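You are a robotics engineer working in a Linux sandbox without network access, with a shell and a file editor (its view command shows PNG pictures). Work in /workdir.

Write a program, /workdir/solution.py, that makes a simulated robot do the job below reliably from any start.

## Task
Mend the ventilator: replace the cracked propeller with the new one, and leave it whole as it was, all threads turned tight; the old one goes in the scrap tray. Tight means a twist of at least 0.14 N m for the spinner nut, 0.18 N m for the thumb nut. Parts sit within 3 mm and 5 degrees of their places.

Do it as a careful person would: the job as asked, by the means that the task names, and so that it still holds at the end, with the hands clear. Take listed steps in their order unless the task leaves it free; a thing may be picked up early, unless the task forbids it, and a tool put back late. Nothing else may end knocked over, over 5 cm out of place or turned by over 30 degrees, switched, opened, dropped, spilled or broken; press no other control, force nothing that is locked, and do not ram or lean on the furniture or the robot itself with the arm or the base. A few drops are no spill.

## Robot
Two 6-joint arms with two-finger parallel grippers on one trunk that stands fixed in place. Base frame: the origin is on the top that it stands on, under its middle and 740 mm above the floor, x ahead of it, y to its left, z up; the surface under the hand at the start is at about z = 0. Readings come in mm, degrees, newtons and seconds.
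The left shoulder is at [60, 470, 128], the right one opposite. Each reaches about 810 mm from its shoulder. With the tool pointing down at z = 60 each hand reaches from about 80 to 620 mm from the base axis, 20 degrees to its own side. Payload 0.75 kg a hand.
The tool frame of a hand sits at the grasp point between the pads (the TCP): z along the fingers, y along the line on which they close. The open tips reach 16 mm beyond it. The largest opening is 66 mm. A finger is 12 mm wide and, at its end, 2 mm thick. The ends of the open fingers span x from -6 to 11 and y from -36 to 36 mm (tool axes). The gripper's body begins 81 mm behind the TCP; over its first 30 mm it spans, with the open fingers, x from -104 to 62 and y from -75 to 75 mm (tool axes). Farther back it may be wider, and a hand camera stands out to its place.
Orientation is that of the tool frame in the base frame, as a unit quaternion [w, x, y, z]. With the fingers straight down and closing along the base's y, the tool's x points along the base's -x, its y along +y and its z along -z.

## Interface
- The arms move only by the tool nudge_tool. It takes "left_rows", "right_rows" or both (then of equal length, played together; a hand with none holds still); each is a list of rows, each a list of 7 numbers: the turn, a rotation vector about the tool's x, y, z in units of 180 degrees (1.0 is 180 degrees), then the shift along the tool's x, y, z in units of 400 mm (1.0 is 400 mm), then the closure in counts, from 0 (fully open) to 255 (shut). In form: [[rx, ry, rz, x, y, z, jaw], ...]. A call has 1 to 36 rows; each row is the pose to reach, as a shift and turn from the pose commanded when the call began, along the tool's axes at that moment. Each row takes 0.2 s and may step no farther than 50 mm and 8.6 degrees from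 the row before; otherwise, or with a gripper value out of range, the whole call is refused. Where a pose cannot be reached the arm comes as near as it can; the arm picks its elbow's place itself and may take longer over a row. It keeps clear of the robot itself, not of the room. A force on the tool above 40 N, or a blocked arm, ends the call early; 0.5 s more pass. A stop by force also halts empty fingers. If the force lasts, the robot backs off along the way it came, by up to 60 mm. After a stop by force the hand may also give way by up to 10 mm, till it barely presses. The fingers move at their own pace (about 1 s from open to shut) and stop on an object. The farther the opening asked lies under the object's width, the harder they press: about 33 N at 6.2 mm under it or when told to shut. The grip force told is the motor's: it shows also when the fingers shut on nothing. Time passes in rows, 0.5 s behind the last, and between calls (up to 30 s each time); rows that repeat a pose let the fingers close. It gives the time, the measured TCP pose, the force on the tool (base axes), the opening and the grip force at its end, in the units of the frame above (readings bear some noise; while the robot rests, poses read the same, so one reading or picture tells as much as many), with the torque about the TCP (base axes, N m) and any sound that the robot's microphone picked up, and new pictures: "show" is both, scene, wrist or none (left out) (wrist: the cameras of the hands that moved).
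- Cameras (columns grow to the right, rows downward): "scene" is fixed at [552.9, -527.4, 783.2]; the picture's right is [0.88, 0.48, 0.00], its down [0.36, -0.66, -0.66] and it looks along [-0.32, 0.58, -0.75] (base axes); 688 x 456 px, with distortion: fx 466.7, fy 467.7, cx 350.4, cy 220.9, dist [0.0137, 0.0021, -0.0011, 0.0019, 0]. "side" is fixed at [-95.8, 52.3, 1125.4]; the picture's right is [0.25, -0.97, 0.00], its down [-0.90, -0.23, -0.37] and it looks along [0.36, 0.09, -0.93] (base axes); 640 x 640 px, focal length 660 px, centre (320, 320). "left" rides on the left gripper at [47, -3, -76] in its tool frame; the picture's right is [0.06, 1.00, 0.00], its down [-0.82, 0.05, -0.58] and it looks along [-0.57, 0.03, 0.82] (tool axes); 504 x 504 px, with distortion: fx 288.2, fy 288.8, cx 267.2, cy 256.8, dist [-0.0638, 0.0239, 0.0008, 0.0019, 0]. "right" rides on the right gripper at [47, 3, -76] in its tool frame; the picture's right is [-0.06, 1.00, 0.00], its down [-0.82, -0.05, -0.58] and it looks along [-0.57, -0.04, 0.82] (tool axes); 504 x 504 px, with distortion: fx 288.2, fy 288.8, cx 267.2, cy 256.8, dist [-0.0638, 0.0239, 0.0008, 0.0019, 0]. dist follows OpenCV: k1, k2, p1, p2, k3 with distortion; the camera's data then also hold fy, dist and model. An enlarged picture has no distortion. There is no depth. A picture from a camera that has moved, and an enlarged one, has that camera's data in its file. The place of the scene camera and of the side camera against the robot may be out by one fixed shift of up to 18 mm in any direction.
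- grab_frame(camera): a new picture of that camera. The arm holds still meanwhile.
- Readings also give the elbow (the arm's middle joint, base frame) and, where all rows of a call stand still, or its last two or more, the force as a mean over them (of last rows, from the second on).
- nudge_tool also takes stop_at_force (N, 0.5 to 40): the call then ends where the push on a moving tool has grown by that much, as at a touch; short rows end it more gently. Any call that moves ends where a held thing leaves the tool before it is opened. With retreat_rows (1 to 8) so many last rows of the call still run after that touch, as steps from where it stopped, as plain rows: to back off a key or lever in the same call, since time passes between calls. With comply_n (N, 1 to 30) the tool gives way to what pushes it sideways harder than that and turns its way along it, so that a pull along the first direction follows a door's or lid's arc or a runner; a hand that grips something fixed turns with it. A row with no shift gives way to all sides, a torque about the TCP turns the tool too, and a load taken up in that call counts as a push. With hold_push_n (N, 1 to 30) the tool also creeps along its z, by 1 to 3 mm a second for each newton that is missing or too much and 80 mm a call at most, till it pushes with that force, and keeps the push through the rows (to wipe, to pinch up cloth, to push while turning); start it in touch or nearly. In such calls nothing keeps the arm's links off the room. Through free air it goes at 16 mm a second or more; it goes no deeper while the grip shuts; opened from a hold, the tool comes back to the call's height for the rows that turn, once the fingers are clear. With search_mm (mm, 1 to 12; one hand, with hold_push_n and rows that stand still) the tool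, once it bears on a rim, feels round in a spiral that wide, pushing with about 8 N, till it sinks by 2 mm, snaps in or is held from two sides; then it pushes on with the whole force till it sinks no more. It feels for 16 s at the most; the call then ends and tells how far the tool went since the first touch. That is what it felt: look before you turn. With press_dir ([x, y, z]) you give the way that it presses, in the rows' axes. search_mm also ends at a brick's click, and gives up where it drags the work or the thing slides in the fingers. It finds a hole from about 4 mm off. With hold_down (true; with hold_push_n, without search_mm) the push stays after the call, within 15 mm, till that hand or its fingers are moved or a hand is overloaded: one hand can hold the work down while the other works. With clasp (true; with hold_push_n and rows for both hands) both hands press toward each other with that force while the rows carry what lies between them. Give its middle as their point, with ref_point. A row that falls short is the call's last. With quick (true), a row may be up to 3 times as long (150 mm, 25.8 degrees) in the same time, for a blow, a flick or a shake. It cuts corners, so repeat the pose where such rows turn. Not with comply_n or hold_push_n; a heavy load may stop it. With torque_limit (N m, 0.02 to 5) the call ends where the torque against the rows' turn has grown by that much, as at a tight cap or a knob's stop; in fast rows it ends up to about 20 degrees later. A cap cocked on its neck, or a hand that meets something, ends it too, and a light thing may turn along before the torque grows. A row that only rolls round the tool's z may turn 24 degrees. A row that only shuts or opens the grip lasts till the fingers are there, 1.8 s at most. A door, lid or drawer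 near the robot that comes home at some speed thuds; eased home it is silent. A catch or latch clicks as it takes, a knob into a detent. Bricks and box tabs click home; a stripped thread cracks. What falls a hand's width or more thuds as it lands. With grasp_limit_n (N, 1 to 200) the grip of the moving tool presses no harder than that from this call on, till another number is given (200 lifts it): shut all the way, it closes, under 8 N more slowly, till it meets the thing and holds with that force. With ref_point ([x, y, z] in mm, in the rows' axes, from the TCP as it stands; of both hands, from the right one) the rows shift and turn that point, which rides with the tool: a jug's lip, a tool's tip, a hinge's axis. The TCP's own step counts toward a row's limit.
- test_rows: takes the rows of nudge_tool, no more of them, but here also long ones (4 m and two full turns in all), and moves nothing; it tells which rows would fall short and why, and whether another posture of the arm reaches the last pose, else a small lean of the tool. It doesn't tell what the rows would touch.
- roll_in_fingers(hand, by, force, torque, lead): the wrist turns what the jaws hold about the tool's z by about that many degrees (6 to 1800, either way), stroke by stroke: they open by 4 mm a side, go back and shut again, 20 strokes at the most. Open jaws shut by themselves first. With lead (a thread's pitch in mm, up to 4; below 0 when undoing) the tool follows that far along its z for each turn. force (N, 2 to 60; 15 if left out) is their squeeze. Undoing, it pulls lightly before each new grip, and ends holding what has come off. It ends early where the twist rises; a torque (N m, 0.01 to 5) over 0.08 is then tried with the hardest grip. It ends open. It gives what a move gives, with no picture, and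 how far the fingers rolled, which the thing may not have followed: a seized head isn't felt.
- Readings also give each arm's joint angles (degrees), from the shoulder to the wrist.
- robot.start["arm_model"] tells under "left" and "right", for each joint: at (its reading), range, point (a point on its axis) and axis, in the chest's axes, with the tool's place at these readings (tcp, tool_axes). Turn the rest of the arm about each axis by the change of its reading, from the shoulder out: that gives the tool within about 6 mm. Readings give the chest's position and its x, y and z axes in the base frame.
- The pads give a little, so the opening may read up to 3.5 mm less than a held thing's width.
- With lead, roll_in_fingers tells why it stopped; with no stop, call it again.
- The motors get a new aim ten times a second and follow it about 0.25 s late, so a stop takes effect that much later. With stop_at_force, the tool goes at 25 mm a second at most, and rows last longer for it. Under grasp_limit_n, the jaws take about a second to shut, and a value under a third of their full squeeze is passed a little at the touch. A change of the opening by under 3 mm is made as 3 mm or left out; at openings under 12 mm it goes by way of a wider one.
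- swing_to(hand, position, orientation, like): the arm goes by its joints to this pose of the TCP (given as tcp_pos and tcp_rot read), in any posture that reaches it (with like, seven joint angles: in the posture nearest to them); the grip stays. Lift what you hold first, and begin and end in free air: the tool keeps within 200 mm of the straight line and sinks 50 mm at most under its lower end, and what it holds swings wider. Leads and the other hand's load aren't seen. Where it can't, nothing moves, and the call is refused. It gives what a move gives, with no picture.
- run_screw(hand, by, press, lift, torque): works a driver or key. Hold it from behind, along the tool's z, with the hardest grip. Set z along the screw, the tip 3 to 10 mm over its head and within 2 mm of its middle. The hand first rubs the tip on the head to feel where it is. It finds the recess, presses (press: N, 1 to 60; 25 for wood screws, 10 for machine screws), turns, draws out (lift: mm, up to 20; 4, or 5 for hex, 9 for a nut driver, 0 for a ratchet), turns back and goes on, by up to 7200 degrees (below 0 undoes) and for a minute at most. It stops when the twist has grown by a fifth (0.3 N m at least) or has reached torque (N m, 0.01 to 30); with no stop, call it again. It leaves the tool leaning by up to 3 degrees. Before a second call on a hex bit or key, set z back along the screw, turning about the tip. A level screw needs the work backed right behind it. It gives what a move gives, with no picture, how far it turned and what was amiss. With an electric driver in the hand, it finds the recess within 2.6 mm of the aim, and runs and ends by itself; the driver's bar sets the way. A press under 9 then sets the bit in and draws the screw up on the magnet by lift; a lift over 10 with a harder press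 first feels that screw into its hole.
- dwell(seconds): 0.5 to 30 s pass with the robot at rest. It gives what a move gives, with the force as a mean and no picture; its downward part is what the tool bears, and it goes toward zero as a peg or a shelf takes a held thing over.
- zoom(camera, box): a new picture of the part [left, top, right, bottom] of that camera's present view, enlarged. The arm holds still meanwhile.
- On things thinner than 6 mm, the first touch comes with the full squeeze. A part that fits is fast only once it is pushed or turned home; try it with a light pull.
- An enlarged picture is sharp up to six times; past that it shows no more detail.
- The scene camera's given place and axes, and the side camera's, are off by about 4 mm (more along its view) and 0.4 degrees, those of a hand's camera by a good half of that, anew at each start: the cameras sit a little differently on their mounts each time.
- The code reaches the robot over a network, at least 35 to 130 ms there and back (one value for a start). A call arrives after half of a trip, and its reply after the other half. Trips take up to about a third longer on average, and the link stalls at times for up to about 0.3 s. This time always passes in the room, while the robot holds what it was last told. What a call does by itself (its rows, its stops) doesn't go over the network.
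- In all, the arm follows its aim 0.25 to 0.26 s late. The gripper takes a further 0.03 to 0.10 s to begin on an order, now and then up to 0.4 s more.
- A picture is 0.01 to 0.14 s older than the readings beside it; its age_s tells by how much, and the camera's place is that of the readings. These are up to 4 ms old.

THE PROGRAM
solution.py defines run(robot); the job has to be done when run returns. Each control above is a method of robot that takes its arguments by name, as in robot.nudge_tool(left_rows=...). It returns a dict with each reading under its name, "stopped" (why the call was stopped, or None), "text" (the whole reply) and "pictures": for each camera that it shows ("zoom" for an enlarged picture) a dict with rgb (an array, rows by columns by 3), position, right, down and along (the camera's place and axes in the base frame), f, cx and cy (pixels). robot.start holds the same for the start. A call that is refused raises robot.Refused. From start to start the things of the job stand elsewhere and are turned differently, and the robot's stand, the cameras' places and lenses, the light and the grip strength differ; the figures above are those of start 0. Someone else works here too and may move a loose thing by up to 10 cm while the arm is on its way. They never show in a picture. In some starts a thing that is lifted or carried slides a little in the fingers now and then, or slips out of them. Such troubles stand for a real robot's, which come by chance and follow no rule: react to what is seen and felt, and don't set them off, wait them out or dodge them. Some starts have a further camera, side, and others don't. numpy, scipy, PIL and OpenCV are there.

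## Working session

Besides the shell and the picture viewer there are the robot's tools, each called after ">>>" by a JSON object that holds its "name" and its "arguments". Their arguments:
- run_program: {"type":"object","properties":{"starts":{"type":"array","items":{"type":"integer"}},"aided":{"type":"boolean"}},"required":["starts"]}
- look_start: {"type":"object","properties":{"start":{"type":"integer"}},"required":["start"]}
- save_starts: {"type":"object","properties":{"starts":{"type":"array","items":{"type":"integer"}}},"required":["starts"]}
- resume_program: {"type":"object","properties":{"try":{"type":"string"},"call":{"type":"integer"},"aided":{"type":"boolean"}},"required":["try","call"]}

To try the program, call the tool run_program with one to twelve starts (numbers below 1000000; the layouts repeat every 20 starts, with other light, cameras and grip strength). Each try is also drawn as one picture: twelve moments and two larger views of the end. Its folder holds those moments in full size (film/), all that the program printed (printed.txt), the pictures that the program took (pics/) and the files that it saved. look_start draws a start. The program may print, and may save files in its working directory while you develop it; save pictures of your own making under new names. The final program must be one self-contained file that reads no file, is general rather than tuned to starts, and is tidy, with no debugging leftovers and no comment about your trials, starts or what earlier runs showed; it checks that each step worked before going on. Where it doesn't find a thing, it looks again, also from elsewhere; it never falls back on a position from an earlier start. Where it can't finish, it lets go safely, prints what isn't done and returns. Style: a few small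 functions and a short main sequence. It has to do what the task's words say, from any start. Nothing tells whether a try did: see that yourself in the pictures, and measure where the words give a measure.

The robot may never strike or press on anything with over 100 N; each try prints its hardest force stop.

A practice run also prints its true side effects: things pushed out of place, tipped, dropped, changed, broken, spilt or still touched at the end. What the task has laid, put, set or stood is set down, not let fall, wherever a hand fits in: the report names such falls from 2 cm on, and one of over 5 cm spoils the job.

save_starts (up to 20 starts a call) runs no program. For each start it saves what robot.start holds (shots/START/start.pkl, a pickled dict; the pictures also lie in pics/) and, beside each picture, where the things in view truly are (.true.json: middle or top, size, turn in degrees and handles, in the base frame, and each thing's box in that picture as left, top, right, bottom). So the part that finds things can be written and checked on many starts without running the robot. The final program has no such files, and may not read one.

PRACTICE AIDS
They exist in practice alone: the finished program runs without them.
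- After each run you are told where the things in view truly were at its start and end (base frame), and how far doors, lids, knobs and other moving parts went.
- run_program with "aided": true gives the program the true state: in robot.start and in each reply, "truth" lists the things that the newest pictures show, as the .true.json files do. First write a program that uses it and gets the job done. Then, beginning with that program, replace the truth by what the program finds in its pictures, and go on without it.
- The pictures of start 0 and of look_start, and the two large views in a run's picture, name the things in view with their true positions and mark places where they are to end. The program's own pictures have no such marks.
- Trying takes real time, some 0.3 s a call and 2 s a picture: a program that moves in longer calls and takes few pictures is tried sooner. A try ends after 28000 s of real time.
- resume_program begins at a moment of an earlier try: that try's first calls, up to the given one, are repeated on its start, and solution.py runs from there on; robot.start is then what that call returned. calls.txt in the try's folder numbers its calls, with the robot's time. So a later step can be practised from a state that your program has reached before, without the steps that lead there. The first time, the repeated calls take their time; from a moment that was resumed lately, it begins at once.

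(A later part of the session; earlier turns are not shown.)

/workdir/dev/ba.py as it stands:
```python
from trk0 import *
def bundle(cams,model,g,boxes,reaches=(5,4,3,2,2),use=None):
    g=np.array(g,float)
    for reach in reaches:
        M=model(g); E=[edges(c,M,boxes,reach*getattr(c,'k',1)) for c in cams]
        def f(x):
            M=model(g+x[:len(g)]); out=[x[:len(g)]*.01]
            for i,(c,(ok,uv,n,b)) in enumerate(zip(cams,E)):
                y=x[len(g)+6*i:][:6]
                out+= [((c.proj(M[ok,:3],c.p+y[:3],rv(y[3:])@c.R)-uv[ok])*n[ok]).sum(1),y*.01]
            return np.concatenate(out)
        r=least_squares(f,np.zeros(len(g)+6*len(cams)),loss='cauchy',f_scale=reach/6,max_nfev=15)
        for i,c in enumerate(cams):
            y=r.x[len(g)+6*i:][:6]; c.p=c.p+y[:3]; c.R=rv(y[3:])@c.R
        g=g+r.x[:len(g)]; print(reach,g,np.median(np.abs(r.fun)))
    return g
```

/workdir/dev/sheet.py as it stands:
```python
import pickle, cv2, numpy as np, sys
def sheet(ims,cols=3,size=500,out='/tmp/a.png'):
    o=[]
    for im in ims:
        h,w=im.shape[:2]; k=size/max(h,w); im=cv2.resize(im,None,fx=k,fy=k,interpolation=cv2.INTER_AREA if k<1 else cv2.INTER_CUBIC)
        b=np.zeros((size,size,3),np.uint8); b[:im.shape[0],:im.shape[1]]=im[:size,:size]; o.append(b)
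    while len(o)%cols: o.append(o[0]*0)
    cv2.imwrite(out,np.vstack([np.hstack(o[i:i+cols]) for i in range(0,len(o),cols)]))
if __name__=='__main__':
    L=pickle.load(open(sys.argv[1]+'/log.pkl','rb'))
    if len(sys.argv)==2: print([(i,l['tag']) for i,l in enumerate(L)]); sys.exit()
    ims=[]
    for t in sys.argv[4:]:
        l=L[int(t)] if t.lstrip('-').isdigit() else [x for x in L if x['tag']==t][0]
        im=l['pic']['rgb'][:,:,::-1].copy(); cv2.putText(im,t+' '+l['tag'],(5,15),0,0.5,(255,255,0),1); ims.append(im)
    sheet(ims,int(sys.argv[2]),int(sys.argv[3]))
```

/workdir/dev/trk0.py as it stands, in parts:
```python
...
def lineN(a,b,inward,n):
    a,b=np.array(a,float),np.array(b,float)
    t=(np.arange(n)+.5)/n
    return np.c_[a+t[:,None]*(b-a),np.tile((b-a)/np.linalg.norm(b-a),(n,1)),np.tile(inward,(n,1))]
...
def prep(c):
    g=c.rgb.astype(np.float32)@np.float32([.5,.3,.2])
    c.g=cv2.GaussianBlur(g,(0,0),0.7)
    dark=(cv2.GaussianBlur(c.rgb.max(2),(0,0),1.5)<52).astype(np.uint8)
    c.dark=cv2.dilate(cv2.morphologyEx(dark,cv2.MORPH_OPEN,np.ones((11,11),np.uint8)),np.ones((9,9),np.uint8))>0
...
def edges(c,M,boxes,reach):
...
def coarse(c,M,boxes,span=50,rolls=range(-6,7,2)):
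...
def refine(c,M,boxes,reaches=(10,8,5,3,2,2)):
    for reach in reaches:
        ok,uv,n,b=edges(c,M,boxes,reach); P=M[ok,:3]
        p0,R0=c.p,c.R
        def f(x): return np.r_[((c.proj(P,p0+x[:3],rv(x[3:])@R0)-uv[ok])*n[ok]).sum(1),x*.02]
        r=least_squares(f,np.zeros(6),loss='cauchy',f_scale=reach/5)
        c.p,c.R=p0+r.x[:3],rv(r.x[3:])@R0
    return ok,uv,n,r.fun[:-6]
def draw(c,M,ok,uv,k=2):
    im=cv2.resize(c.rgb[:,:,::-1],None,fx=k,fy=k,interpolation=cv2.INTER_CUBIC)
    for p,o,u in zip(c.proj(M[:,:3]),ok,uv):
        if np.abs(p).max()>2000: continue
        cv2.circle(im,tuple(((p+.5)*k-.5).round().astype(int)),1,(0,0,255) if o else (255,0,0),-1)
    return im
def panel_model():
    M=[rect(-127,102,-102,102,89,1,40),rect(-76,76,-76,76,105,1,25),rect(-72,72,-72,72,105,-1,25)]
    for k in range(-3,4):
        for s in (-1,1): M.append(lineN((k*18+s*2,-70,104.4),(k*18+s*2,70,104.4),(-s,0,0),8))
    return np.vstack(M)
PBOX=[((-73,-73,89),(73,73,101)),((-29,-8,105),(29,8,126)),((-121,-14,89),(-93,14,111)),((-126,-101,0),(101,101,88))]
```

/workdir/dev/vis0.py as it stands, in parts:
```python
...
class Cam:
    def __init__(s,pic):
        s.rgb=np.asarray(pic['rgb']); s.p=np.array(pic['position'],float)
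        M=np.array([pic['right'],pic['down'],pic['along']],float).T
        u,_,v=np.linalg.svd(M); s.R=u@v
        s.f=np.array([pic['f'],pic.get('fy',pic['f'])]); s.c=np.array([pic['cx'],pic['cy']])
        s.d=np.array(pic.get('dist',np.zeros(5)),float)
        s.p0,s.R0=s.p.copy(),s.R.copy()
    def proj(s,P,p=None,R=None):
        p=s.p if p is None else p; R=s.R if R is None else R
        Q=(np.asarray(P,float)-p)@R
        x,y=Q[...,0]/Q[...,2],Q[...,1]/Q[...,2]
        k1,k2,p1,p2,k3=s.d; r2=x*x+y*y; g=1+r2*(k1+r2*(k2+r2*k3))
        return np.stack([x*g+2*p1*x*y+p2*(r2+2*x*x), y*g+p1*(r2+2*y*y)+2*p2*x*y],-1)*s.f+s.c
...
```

>>> {"name": "run_program", "arguments": {"starts": [10], "aided": true}}

```text
start 10: the program ran to its end; ended at 42 s after 91 calls; force stops 0; side effects: none; picture: runs/009_start10/film.png
truly, at the start (base frame, mm): propeller middle [174.0, -65.0, 16.0], turned 84.0 degrees; louvre panel middle [407.0, 50.0, 105.0], turned -90.0 degrees; spinner nut middle [420.0, 50.0, 83.0], turned -90.0 degrees; thumb nut middle [313.0, 50.0, 100.0], turned -90.0 degrees; cracked propeller middle [421.0, 50.0, 54.0], turned -90.0 degrees; scrap tray top [520.0, -200.0, 4.0], turned -90.0 degrees; scrap tray middle [520.0, -200.0, 15.0], turned -90.0 degrees
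truly, at the end (base frame, mm): propeller middle [174.0, -65.0, 16.0], turned 84.0 degrees; louvre panel middle [407.0, 50.0, 105.0], turned -90.0 degrees; spinner nut middle [420.0, 50.0, 83.0], turned -90.0 degrees; thumb nut middle [313.0, 50.0, 100.0], turned -90.0 degrees; cracked propeller middle [421.0, 50.0, 54.0], turned -90.0 degrees; scrap tray top [520.0, -200.0, 4.0], turned -90.0 degrees; scrap tray middle [520.0, -200.0, 15.0], turned -90.0 degrees
90.3 58.9]
0.05 cmd 0.850 got 0.732 diff 0.118 [299.   60.1 178.1] [59.8 23.8 66.3 -0.1 90.3 58.9]
0.05 cmd 0.900 got 0.734 diff 0.166 [298.9  60.1 178.1] [59.8 23.8 66.3 -0.1 90.3 58.9]
0.05 cmd 0.950 got 0.784 diff 0.166 [298.9  60.2 177.8] [59.8 23.8 66.3 -0.1 90.2 58.9]
0.05 cmd 1.000 got 0.833 diff 0.167 [298.8  60.3 177.6] [59.8 23.8 66.4 -0.1 90.2 58.8]
0.05 cmd 1.050 got 0.830 diff 0.220 [298.9  60.3 177.7] [59.8 23.8 66.4 -0.1 90.2 58.8]
0.05 cmd 1.100 got 0.825 diff 0.275 [298.9  60.3 177.8] [59.8 23.8 66.4 -0.1 90.2 58.8]
0.05 cmd 1.150 got 1.109 diff 0.041 [299.   60.3 177.8] [59.8 23.8 66.4 -0.1 90.2 58.5]
0.05 cmd 1.200 got 1.112 diff 0.088 [298.9  60.4 177.7] [59.8 23.8 66.4 -0.1 90.2 58.5]
0.96 cmd 2.163 got 1.898 diff 0.265 [298.9  60.4 177.7] [59.8 23.8 66.4 -0.1 90.2 57.7]
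1.45 cmd 3.609 got 3.245 diff 0.364 [298.9  60.4 177.7] [59.8 23.8 66.4 -0.1 90.2 56.4]
0.56 cmd 4.167 got 4.146 diff 0.021 [298.9  60.4 177.8] [59.8 23.8 66.4 -0.1 90.2 55.6]
1.44 cmd 5.611 got 5.700 diff -0.089 [298.9  60.4 177.9] [59.8 23.8 66.4 -0.1 90.2 54. ]
0.74 cmd 6.354 got 6.129 diff 0.225 [299.   60.4 178. ] [59.8 23.7 66.4 -0.1 90.2 53.5]
0.87 cmd 7.219 got 6.999 diff 0.221 [299.   60.4 178. ] [59.8 23.7 66.4 -0.1 90.2 52.6]
1.31 cmd 8.530 got 8.505 diff 0.025 [299.   60.5 178.1] [59.8 23.7 66.4 -0.1 90.2 51.1]
0.85 cmd 9.380 got 9.318 diff 0.062 [299.1  60.5 178.1] [59.8 23.7 66.4 -0.1 90.2 50.3]
1.00 cmd 10.384 got 10.212 diff 0.172 [299.1  60.5 178.1] [59.8 23.7 66.4 -0.1 90.1 49.4]
0.43 cmd 10.815 got 10.594 diff 0.221 [299.1  60.5 178.1] [59.8 23.7 66.4 -0.1 90.1 49. ]
-1.23 cmd 9.586 got 9.755 diff -0.169 [299.1  60.6 178.1] [59.8 23.7 66.5 -0.1 90.1 49.8]
-0.99 cmd 8.594 got 8.859 diff -0.265 [299.1  60.6 178.1] [59.8 23.7 66.5 -0.1 90.1 50.7]
-0.76 cmd 7.831 got 7.980 diff -0.149 [299.   60.8 177.6] [59.8 23.7 66.6 -0.1 90.1 51.6]
-1.27 cmd 6.564 got 6.739 diff -0.176 [299.   60.9 177.6] [59.8 23.7 66.6 -0.1 90.1 52.8]
-0.73 cmd 5.830 got 6.120 diff -0.289 [298.9  60.9 177.5] [59.8 23.7 66.6 -0.1 90.  53.4]
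-0.90 cmd 4.932 got 5.180 diff -0.249 [299.   60.8 177.7] [59.8 23.6 66.7 -0.1 90.  54.4]
-0.55 cmd 4.384 got 4.720 diff -0.336 [299.   60.7 177.8] [59.8 23.6 66.7 -0.1 90.  54.8]
-0.84 cmd 3.541 got 3.932 diff -0.391 [299.   60.7 177.8] [59.8 23.6 66.7 -0.1 90.  55.7]
-0.62 cmd 2.917 got 3.010 diff -0.093 [299.1  60.7 178. ] [59.8 23.6 66.6 -0.1 90.  56.6]
-0.69 cmd 2.228 got 2.597 diff -0.369 [299.1  60.6 178.1] [59.8 23.6 66.6 -0.1 90.  56.9]
```

```bash
cd /workdir; head -18 runs/009_start10/printed.txt | cut -c1-120
```

```text
there        t=4.2 p [298.8  59.8 177.2] rot [ 0.5   0.11 -0.1 ] F [ 0.6 -0.8 -0.9] M [-0.11 -0.06 -0.04] w 65.9 q [59.8
0.05 cmd 0.050 got -0.006 diff 0.056 [298.8  59.8 177.4] [59.8 24.  66.2 -0.1 90.3 59.7]
0.05 cmd 0.100 got -0.012 diff 0.112 [298.8  59.8 177.5] [59.8 24.  66.2 -0.1 90.3 59.7]
0.05 cmd 0.150 got -0.013 diff 0.163 [298.9  59.8 177.6] [59.8 24.  66.2 -0.1 90.3 59.7]
0.05 cmd 0.200 got -0.017 diff 0.217 [298.9  59.8 177.7] [59.8 23.9 66.2 -0.1 90.3 59.7]
0.05 cmd 0.250 got -0.022 diff 0.272 [298.9  59.8 177.8] [59.8 23.9 66.2 -0.1 90.3 59.7]
0.05 cmd 0.300 got 0.396 diff -0.096 [298.9  59.8 177.9] [59.8 23.9 66.2 -0.1 90.3 59.3]
0.05 cmd 0.350 got 0.393 diff -0.043 [298.9  59.8 177.9] [59.8 23.9 66.2 -0.1 90.3 59.3]
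0.05 cmd 0.400 got 0.390 diff 0.010 [299.   59.8 178. ] [59.8 23.9 66.2 -0.1 90.3 59.3]
0.05 cmd 0.450 got 0.389 diff 0.061 [299.   59.9 178. ] [59.8 23.9 66.2 -0.1 90.3 59.3]
0.05 cmd 0.500 got 0.384 diff 0.116 [299.   59.9 178.1] [59.8 23.9 66.2 -0.1 90.3 59.3]
0.05 cmd 0.550 got 0.383 diff 0.167 [299.1  59.9 178.1] [59.8 23.9 66.2 -0.1 90.3 59.3]
0.05 cmd 0.600 got 0.385 diff 0.215 [299.1  59.9 178.1] [59.8 23.9 66.2 -0.1 90.3 59.3]
0.05 cmd 0.650 got 0.385 diff 0.265 [299.   60.  178.1] [59.8 23.9 66.2 -0.1 90.3 59.3]
0.05 cmd 0.700 got 0.385 diff 0.315 [299.   60.  178.1] [59.8 23.9 66.2 -0.1 90.3 59.3]
0.05 cmd 0.750 got 0.727 diff 0.023 [299.   60.  178.1] [59.8 23.9 66.2 -0.1 90.3 58.9]
0.05 cmd 0.800 got 0.729 diff 0.071 [299.   60.1 178.1] [59.8 23.9 66.2 -0.1 90.3 58.9]
0.05 cmd 0.850 got 0.732 diff 0.118 [299.   60.1 178.1] [59.8 23.8 66.3 -0.1 90.3 58.9]
```

```bash
cd /workdir; python3 dev/sheet.py runs/005_start6 2 700 tips jaw128z jaw200z jaw255z; python3 - <<'EOF'
import cv2
im=cv2.imread('/tmp/a.png'); im=(255*(im/255.)**.5).astype('uint8'); cv2.imwrite('/tmp/a.png',im)
EOF
```

```text
(no output)
```

View /tmp/a.png

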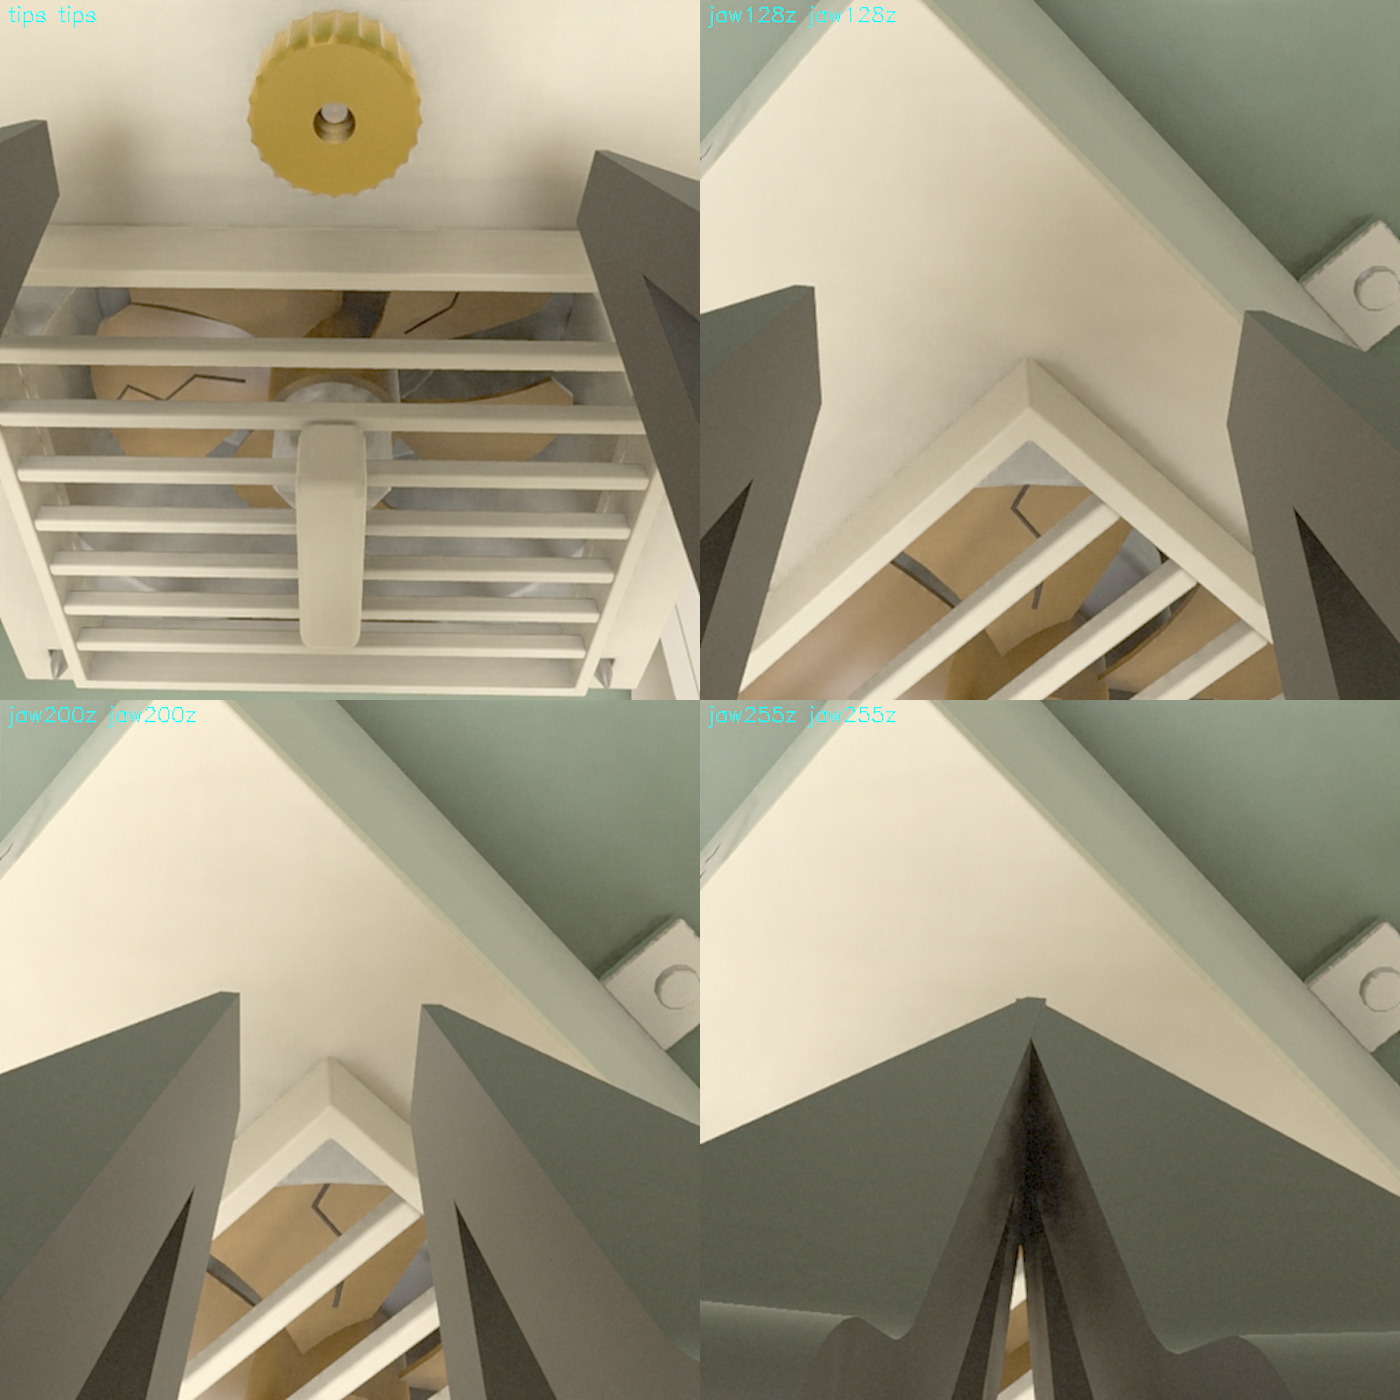

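```bash
cd /workdir; cat > /tmp/t.py <<'EOF'
import sys; sys.path.insert(0,'/workdir/dev')
from ba import *
from sheet import sheet
L={l['tag']:l for l in pickle.load(open('/workdir/runs/005_start6/log.pkl','rb'))}
def toolcam(pic,p,R):
    c=Cam(pic); c.p=R.T@(c.p-p); c.R=R.T@c.R; c.p0=c.p.copy(); c.R0=c.R.copy(); return c
obs={'A':[('tips',(47,120),(597,150)),('jaw128z',(114,287),(546,310)),('jaw200z',(239,293),(422,304))],
     'B':[('tips',(59,194),(577,221)),('jaw128z',(121,402),(527,424)),('jaw200z',(240,408),(411,418))],
     'D':[('jaw128z',(96,286),(564,312)),('jaw200z',(221,292),(440,305))]}
for k,o in obs.items():
    def f(x):
        out=[]
        for t,a,b in o:
            l=L[t]; c=toolcam(l['pic'],l['p'],l['R']); w=l['w']/2
            out+=[c.proj([x[0],x[3]-w-x[1],x[2]])-np.array(a)*.72,c.proj([x[0],x[3]+w+x[1],x[2]])-np.array(b)*.72]
        return np.concatenate(out)
    r=least_squares(f,[5,0,16,0]); print(k,r.x,r.fun)
for t in ('tips','jaw128z'):
    l=L[t]; c=toolcam(l['pic'],l['p'],l['R']); print(c.p,c.R,l['w'])
for s in range(0,40,5):
    d=pickle.load(open(f'/workdir/shots/{s}/start.pkl','rb'))
    for h in ('left','right'):
        q=d[h+'_tcp_rot']; R=Rot.from_quat([*q[1:],q[0]]).as_matrix(); c=toolcam(d['pictures'][h],np.array(d[h+'_tcp_pos']),R); np.set_printoptions(precision=4); print(h,c.p,c.R.T.ravel(),d[h+'_width'])
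EOF
python3 /tmp/t.py
```

```text
A [ 8.87  0.   13.23 -1.71] [-1.4   1.07 -1.56  2.41  0.44 -0.92  0.29  0.02  0.5  -0.41  0.64 -0.9 ]
B [-0.99 -0.07 13.2  -1.62] [-0.96  1.33 -1.07  2.31  0.65 -0.3   0.57 -0.61 -0.04 -0.38  0.11 -1.02]
D [ 8.86  1.36 13.07 -1.74] [-0.14 -0.2  -0.16  0.04  0.13  0.32  0.16 -0.16]
[ 47.39  -3.3  -75.37] [[ 0.06 -0.82 -0.57]
 [ 1.    0.05  0.03]
 [ 0.   -0.57  0.82]] 66.1
[ 47.03  -3.47 -75.61] [[ 0.06 -0.82 -0.57]
 [ 1.    0.05  0.03]
 [ 0.   -0.57  0.82]] 33.0
left [ 46.4481  -2.3879 -75.4438] [ 0.06    0.9982 -0.0014 -0.8162  0.0482 -0.5757 -0.5746  0.0356  0.8177] 66.0
right [ 47.1976   3.3843 -76.1409] [-0.0595  0.9982  0.0011 -0.8163 -0.048  -0.5757 -0.5746 -0.0352  0.8177] 66.0
left [ 46.3467  -3.3354 -75.5599] [ 0.0599  0.9982 -0.0023 -0.8166  0.0477 -0.5753 -0.5741  0.0363  0.818 ] 65.9
right [ 46.9074   3.3445 -75.7486] [-0.059   0.9983 -0.0013 -0.8155 -0.049  -0.5766 -0.5757 -0.033   0.817 ] 65.9
left [ 47.454   -2.2947 -75.5374] [ 0.0581  0.9983 -0.0011 -0.817   0.0469 -0.5748 -0.5737  0.0343  0.8183] 65.9
right [ 47.5475   2.9379 -75.5487] [-0.0613  0.9981  0.0007 -0.8161 -0.0497 -0.5758 -0.5747 -0.0358  0.8176] 65.9
left [ 46.1029  -2.5428 -75.6454] [ 0.0594  0.9982  0.0001 -0.8167  0.0486 -0.5751 -0.5741  0.0341  0.8181] 65.9
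right [ 47.1499   3.2321 -76.0541] [-0.0613  0.9981 -0.     -0.8164 -0.0502 -0.5753 -0.5742 -0.0352  0.818 ] 65.9
left [ 45.8137  -3.254  -75.6571] [ 0.0584  0.9983  0.0001 -0.8154  0.0477 -0.5769 -0.5759  0.0336  0.8168] 66.0
right [ 47.1507   3.0785 -76.1603] [-0.0615  0.9981  0.0015 -0.8153 -0.0493 -0.5769 -0.5757 -0.0367  0.8168] 66.0
left [ 46.046   -3.4358 -75.4627] [ 0.0604  0.9982 -0.0002 -0.8161  0.0493 -0.5757 -0.5747  0.0349  0.8176] 65.9
right [ 46.9014   3.2371 -75.8477] [-0.0596  0.9982  0.0008 -0.8155 -0.0482 -0.5767 -0.5757 -0.035   0.8169] 65.9
left [ 47.705   -1.8438 -75.443 ] [ 0.0599  0.9982 -0.0021 -0.8166  0.0478 -0.5752 -0.574   0.0361  0.818 ] 66.1
right [ 47.5023   2.5821 -75.8583] [-0.06    0.9982 -0.0022 -0.8173 -0.0504 -0.574  -0.5731 -0.0327  0.8188] 66.1
left [ 45.9547  -3.5422 -75.6648] [ 0.0585  0.9983  0.0003 -0.8173  0.0481 -0.5742 -0.5733  0.0334  0.8187] 66.0
right [ 46.9031   3.4826 -76.1571] [-0.0613  0.9981  0.0016 -0.8173 -0.0493 -0.5741 -0.5729 -0.0365  0.8188] 66.0
```

```bash
cd /workdir; cat > /tmp/t.py <<'EOF'
import sys; sys.path.insert(0,'/workdir/dev')
from ba import *
from sheet import sheet
import trk0
def toolcam(pic,p,R):
    c=Cam(pic); c.p=R.T@(c.p-p); c.R=R.T@c.R; c.p0=c.p.copy(); c.R0=c.R.copy(); return c
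def fingers(g,w):
    xa,xb,z,cx,cy,dx,dy,t,y0=g; M=[]
    for s in (-1,1):
        y=s*(w/2+y0)
        M+=[lineN((xa-1,y,z),(xb+1,y,z),(0,-s,0),8),lineN((xb-cx*.1,y+s*cy*.1,z-3),(xb-cx,y+s*cy,z-30),(-1,0,0),12),lineN((xa+dx*.1,y+s*(t+dy*.1),z-3),(xa+dx,y+s*(t+dy),z-30),(1,0,0),12)]
    return np.vstack(M)
L={l['tag']:l for l in pickle.load(open('/workdir/runs/005_start6/log.pkl','rb'))}
cams=[]
for t in ('tips','jaw128z','jaw200z','jaw128','jaw200','c','a','d'):
    l=L[t]; c=toolcam(l['pic'],l['p'],l['R']); 
    if cams: c.p,c.R=cams[0].p,cams[0].R
    prep(c); c.dark[:]=False; c.w=l['w']; cams.append(c)
g=np.array([8.9,-1,13.2,6,1,6,14,1.4,0]); dy=-1.7
for reach in (25,15,8,4,2,2):
    E=[edges(c,fingers(g,c.w)+np.r_[0,dy,np.zeros(7)],[],reach) for c in cams]
    def f(x): return np.concatenate([((c.proj(fingers(x[:-1],c.w)[ok,:3]+[0,x[-1],0])-uv[ok])*n[ok]).sum(1) for c,(ok,uv,n,b) in zip(cams,E)]+[(x-np.r_[g,dy])*.01])
    r=least_squares(f,np.r_[g,dy],loss='cauchy',f_scale=reach/5); g,dy=r.x[:-1],r.x[-1]; print(g,dy,np.median(np.abs(r.fun)))
sheet([draw(c,fingers(g,c.w)+np.r_[0,dy,np.zeros(7)],e[0],e[1]) for c,e in zip(cams,E)][:6],3,600)
# roll calibration
M=panel_model()
for run,V,tags in (('005_start6',[270,100,0],'c d e f g a b'),('003_start0',[320,100,0],'yaw45 yaw90 yaw0 yaw-45 yaw-90')):
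    A=[];B=[]
    for l in pickle.load(open(f'/workdir/runs/{run}/log.pkl','rb')):
        if l['tag'] not in tags.split(): continue
        c=Cam(l['pic']); c.p=c.p-V; c.p0=c.p.copy(); prep(c); coarse(c,M,PBOX); refine(c,M[:160],PBOX,(10,6,3)); refine(c,M,PBOX,(3,2,2))
        E=c.R@c.R0.T; err=c.p+E@(l['p']-V-c.p0)+V-l['p']
        A.append(np.c_[np.eye(2),(E@l['R'])[:2,:2]]); B.append(err[:2])
    x=np.linalg.lstsq(np.vstack(A),np.concatenate(B),rcond=None)[0]; print(run,'true tcp in nominal tool frame',-x[2:],np.vstack(A)@x-np.concatenate(B))
EOF
python3 /tmp/t.py
```

```text
[ 9.54 -0.92 13.52  9.79  2.56  5.49 14.13  0.54 -0.08] -1.5567637857910395 0.3957625233608426
[ 9.36 -0.94 13.55 10.35  2.82  5.73 13.55  0.98 -0.07] -1.5554651168111262 0.39048766033228277
[ 9.38 -0.92 13.55 10.28  2.79  5.77 13.49  0.93 -0.07] -1.560668110513767 0.38565699281684174
[ 9.3  -0.87 13.54 10.25  2.76  6.13 12.66  1.14 -0.08] -1.5679037515590737 0.3531456268924909
[ 9.33 -0.78 13.55 10.16  2.71  6.34 12.22  1.04 -0.09] -1.5859493379039535 0.2696903564215667
[ 9.34 -0.79 13.55 10.16  2.72  6.31 12.31  1.02 -0.09] -1.5852914982164874 0.26667471902956236
005_start6 true tcp in nominal tool frame [-0.13 -0.91] [-0.15  0.29 -0.34  0.08  0.46 -0.16  0.32 -0.03  0.23  0.07  0.1  -0.15 -0.63 -0.09]
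003_start0 true tcp in nominal tool frame [-2.33  1.81] [-0.05  0.33  0.25 -0.29 -0.12  0.35  0.06 -0.17 -0.04 -0.19  0.07  0.04 -0.01  0.03 -0.17 -0.11]
```

View /tmp/a.png

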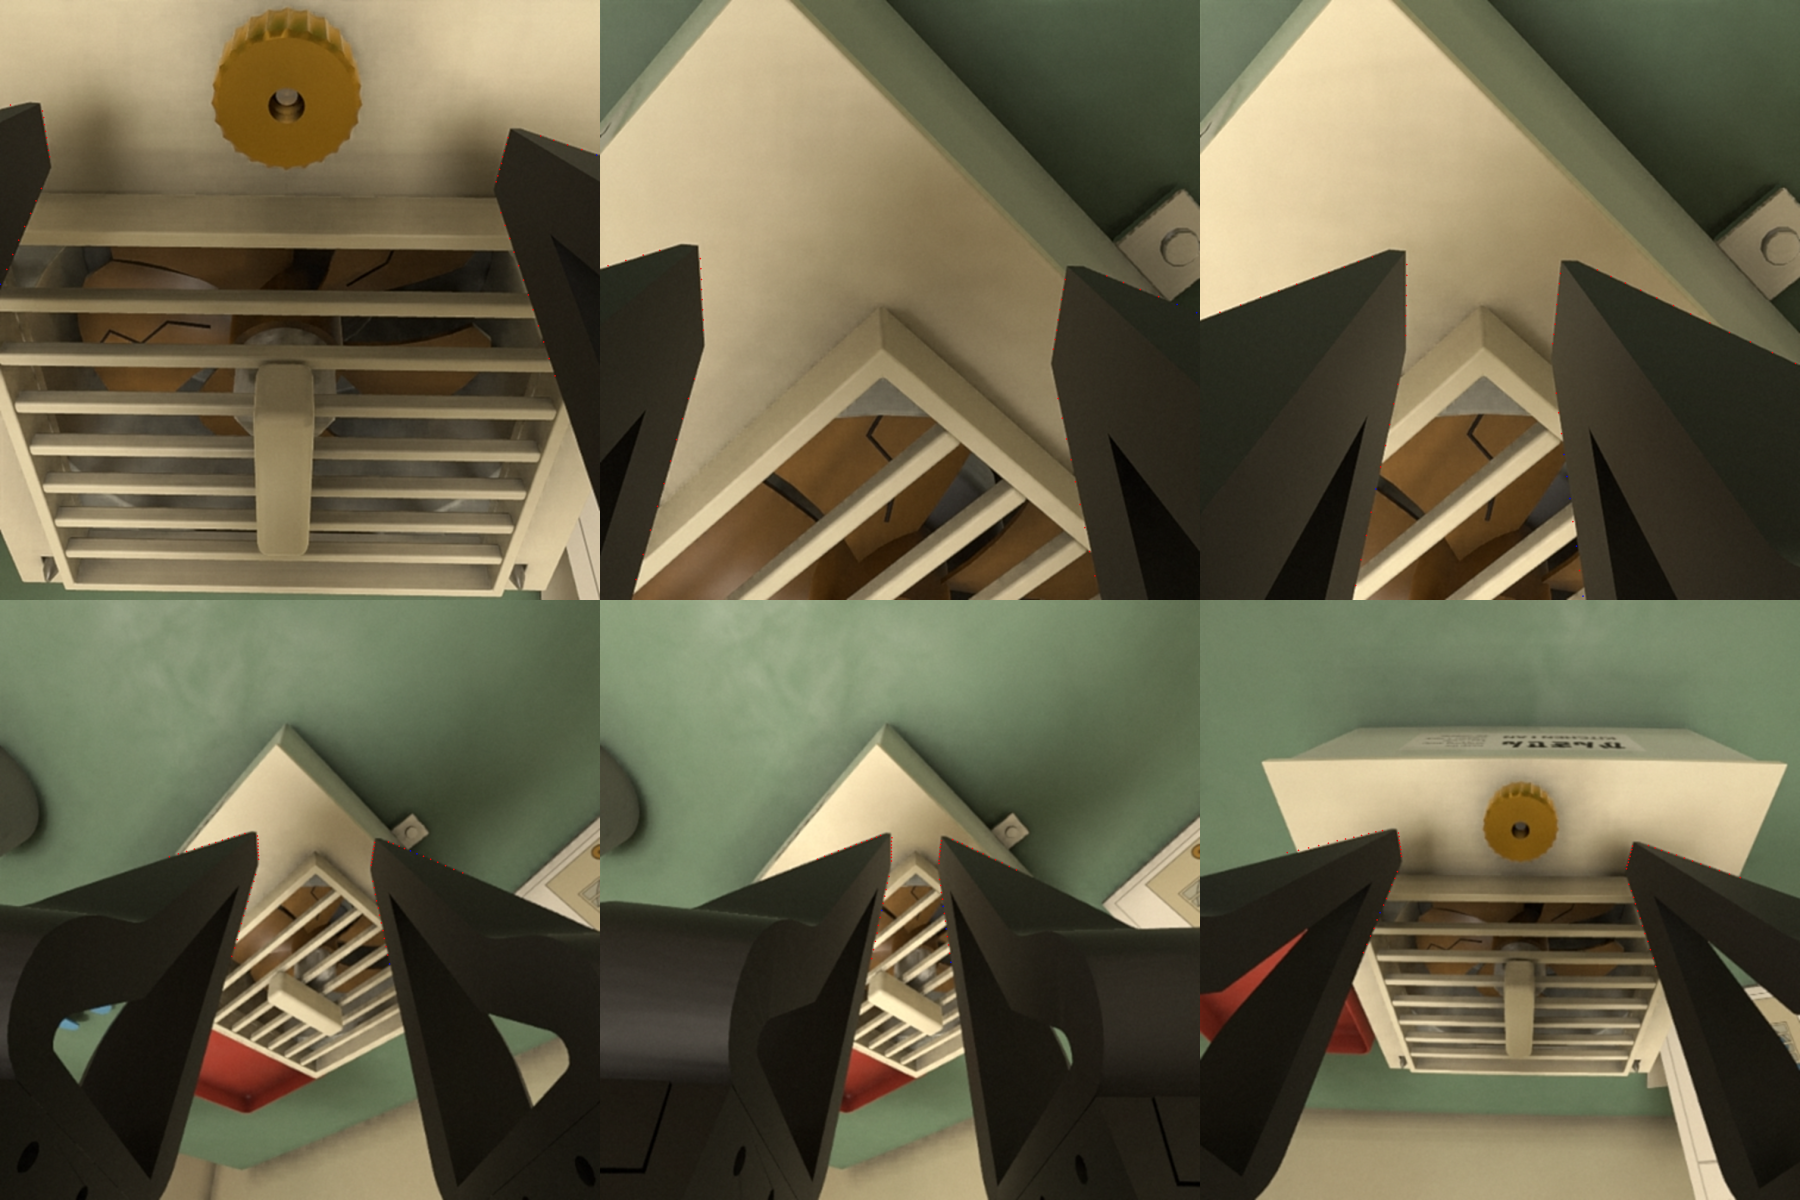

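```bash
cd /workdir; cat > /tmp/t.py <<'EOF'
import sys; sys.path.insert(0,'/workdir/dev')
from ba import *
from sheet import sheet
def fingers(g,w=66):
    xa,xb,z,cx,cy,dx,dy,t,y0=g; M=[]
    for s in (-1,1):
        y=s*(w/2+y0)
        M+=[lineN((xa-1,y,z),(xb+1,y,z),(0,-s,0),10),lineN((xb-cx*.1,y+s*cy*.1,z-3),(xb-cx,y+s*cy,z-30),(-1,0,0),12),lineN((xa+dx*.1,y+s*(t+dy*.1),z-3),(xa+dx,y+s*(t+dy),z-30),(1,0,0),12)]
    return np.vstack(M)
g=np.array([9.34,-.79,13.55,10.16,2.72,6.31,12.31,1.02,-.09])
RC={'left':np.array([[.0595,.9982,-.001],[-.8164,.0481,-.5754],[-.5744,.035,.8178]]).T,'right':np.array([[-.0602,.9982,.0002],[-.8162,-.0492,-.5756],[-.5746,-.035,.8177]]).T}
def fit(c,M):
    prep(c); c.dark[:]=False
    for reach in (20,14,8,4,2,2):
        ok,uv,n,b=edges(c,M,[],reach)
        f=lambda x:((c.proj(M[ok,:3],c.p+x)-uv[ok])*n[ok]).sum(1)
        r=least_squares(f,np.zeros(3),loss='cauchy',f_scale=reach/5); c.p=c.p+r.x
    return ok,uv,n,r.fun
def mk(pic,h):
    c=Cam(pic); c.p=np.array([47,-3 if h=='left' else 3,-76.]); c.R=Rot.from_matrix(RC[h]).as_matrix(); c.p0=c.p.copy(); return c
cams=[]
for s in range(40):
    d=pickle.load(open(f'/workdir/shots/{s}/start.pkl','rb'))
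    for h in ('left','right'):
        c=mk(d['pictures'][h],h); fit(c,fingers(g)); c.s=(s,h); cams.append(c)
for it in range(3):
    E=[fit(c,fingers(g)) for c in cams]
    def f(x):
        gg=g.copy(); gg[[1,3,4,5,6,7]]+=x
        return np.concatenate([((c.proj(fingers(gg)[ok,:3])-uv[ok])*n[ok]).sum(1) for c,(ok,uv,n,b) in zip(cams,E)]+[x*3])
    r=least_squares(f,np.zeros(6),loss='cauchy',f_scale=.4); g[[1,3,4,5,6,7]]+=r.x; print(g,np.median(np.abs(r.fun)))
D=np.array([c.p-c.p0 for c in cams]); print(np.median(D[::2],0),np.median(D[1::2],0),D.mean(0),D.std(0))
for c,e in list(zip(cams,E)):
    if c.s[0] in (0,6) or e[0].sum()<60 or np.median(np.abs(e[3]))>.25 or np.abs(c.p-c.p0).max()>5: print(c.s,c.p-c.p0,e[0].sum(),np.median(np.abs(e[3])).round(2))
for run,tags in (('005_start6','a b c d e f g'),('003_start0','a low mid yaw90 yaw0 yaw-45')):
    for l in pickle.load(open(f'/workdir/runs/{run}/log.pkl','rb')):
        if l['tag'] in tags.split():
            c=mk(l['pic'],'left'); e=fit(c,fingers(g)); print(run,l['tag'],c.p,'nominal',l['R'].T@(l['pic']['position']-l['p']),e[0].sum(),np.median(np.abs(e[3])).round(2))
EOF
python3 /tmp/t.py
```

```text
[ 9.34 -0.74 13.55 10.24  2.72  5.93 13.34  1.24 -0.09] 0.131017262547222
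[ 9.34 -0.73 13.55 10.3   2.75  5.72 14.1   1.27 -0.09] 0.1253045964447088
[ 9.34 -0.73 13.55 10.39  2.79  5.6  14.55  1.27 -0.09] 0.1255066210086882
[ 0.54  0.18 -2.01] [ 0.67 -0.1  -1.56] [ 0.69  0.04 -2.01] [2.03 1.32 2.6 ]
(0, 'left') [ 3.15 -1.71 -0.59] 67 0.21
(0, 'right') [ 0.63 -0.2  -1.2 ] 64 0.18
(6, 'left') [0.54 1.24 0.84] 64 0.16
(6, 'right') [ 0.74 -1.35 -6.63] 67 0.16
(11, 'left') [ 0.95  0.35 -5.51] 66 0.07
(13, 'left') [ 4.26  2.22 -7.56] 45 0.28
(14, 'left') [ 4.44  1.42 -5.24] 66 0.08
(15, 'right') [ 2.22  0.69 -5.18] 66 0.31
(21, 'left') [ 4.47  0.05 -8.2 ] 66 0.19
(23, 'right') [-0.53 -0.26  1.75] 68 0.28
(24, 'left') [-1.57 -0.69 -1.68] 67 0.3
(26, 'left') [ 3.97  0.3  -7.14] 67 0.09
(26, 'right') [-0.39  1.57  1.57] 67 0.27
(27, 'right') [ 1.37  1.04 -5.01] 67 0.1
(28, 'right') [ 3.45 -2.47 -7.66] 66 0.26
(30, 'right') [-0.58  0.47 -2.54] 65 0.25
(37, 'right') [ 2.91  0.23 -5.19] 67 0.09
(38, 'left') [-3.19  1.    0.68] 59 0.12
005_start6 a [ 47.52  -1.78 -75.08] nominal [ 48.19  -3.6  -75.47] 67 0.17
005_start6 b [ 47.55  -1.77 -75.07] nominal [ 48.32  -3.35 -75.31] 68 0.15
005_start6 c [ 47.54  -1.78 -75.1 ] nominal [ 47.49  -3.4  -75.57] 67 0.19
005_start6 d [ 47.52  -1.77 -75.1 ] nominal [ 47.39  -3.85 -75.97] 66 0.14
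005_start6 e [ 47.54  -1.76 -75.11] nominal [ 46.55  -3.47 -75.72] 68 0.15
005_start6 f [ 47.53  -1.77 -75.12] nominal [ 47.03  -3.63 -75.51] 68 0.15
005_start6 g [ 47.53  -1.78 -75.02] nominal [ 47.36  -4.15 -75.71] 62 0.17
003_start0 a [ 50.14  -4.7  -76.58] nominal [ 46.61  -2.23 -75.51] 68 0.24
003_start0 low [ 50.15  -4.69 -76.65] nominal [ 46.2   -2.33 -75.72] 67 0.26
003_start0 yaw90 [ 51.44  -5.75 -79.11] nominal [ 46.33  -3.3  -75.34] 45 0.17
003_start0 yaw0 [ 50.17  -4.7  -76.71] nominal [ 46.57  -1.97 -75.71] 64 0.28
003_start0 yaw-45 [ 50.15  -4.67 -76.85] nominal [ 47.01  -2.09 -75.66] 54 0.07
003_start0 yaw-45 [ 50.16  -4.66 -76.89] nominal [ 47.18  -2.18 -75.78] 55 0.09
003_start0 yaw0 [ 50.16  -4.7  -76.72] nominal [ 46.56  -2.36 -75.51] 63 0.27
003_start0 mid [ 50.17  -4.7  -76.68] nominal [ 46.26  -2.42 -75.66] 66 0.21
```

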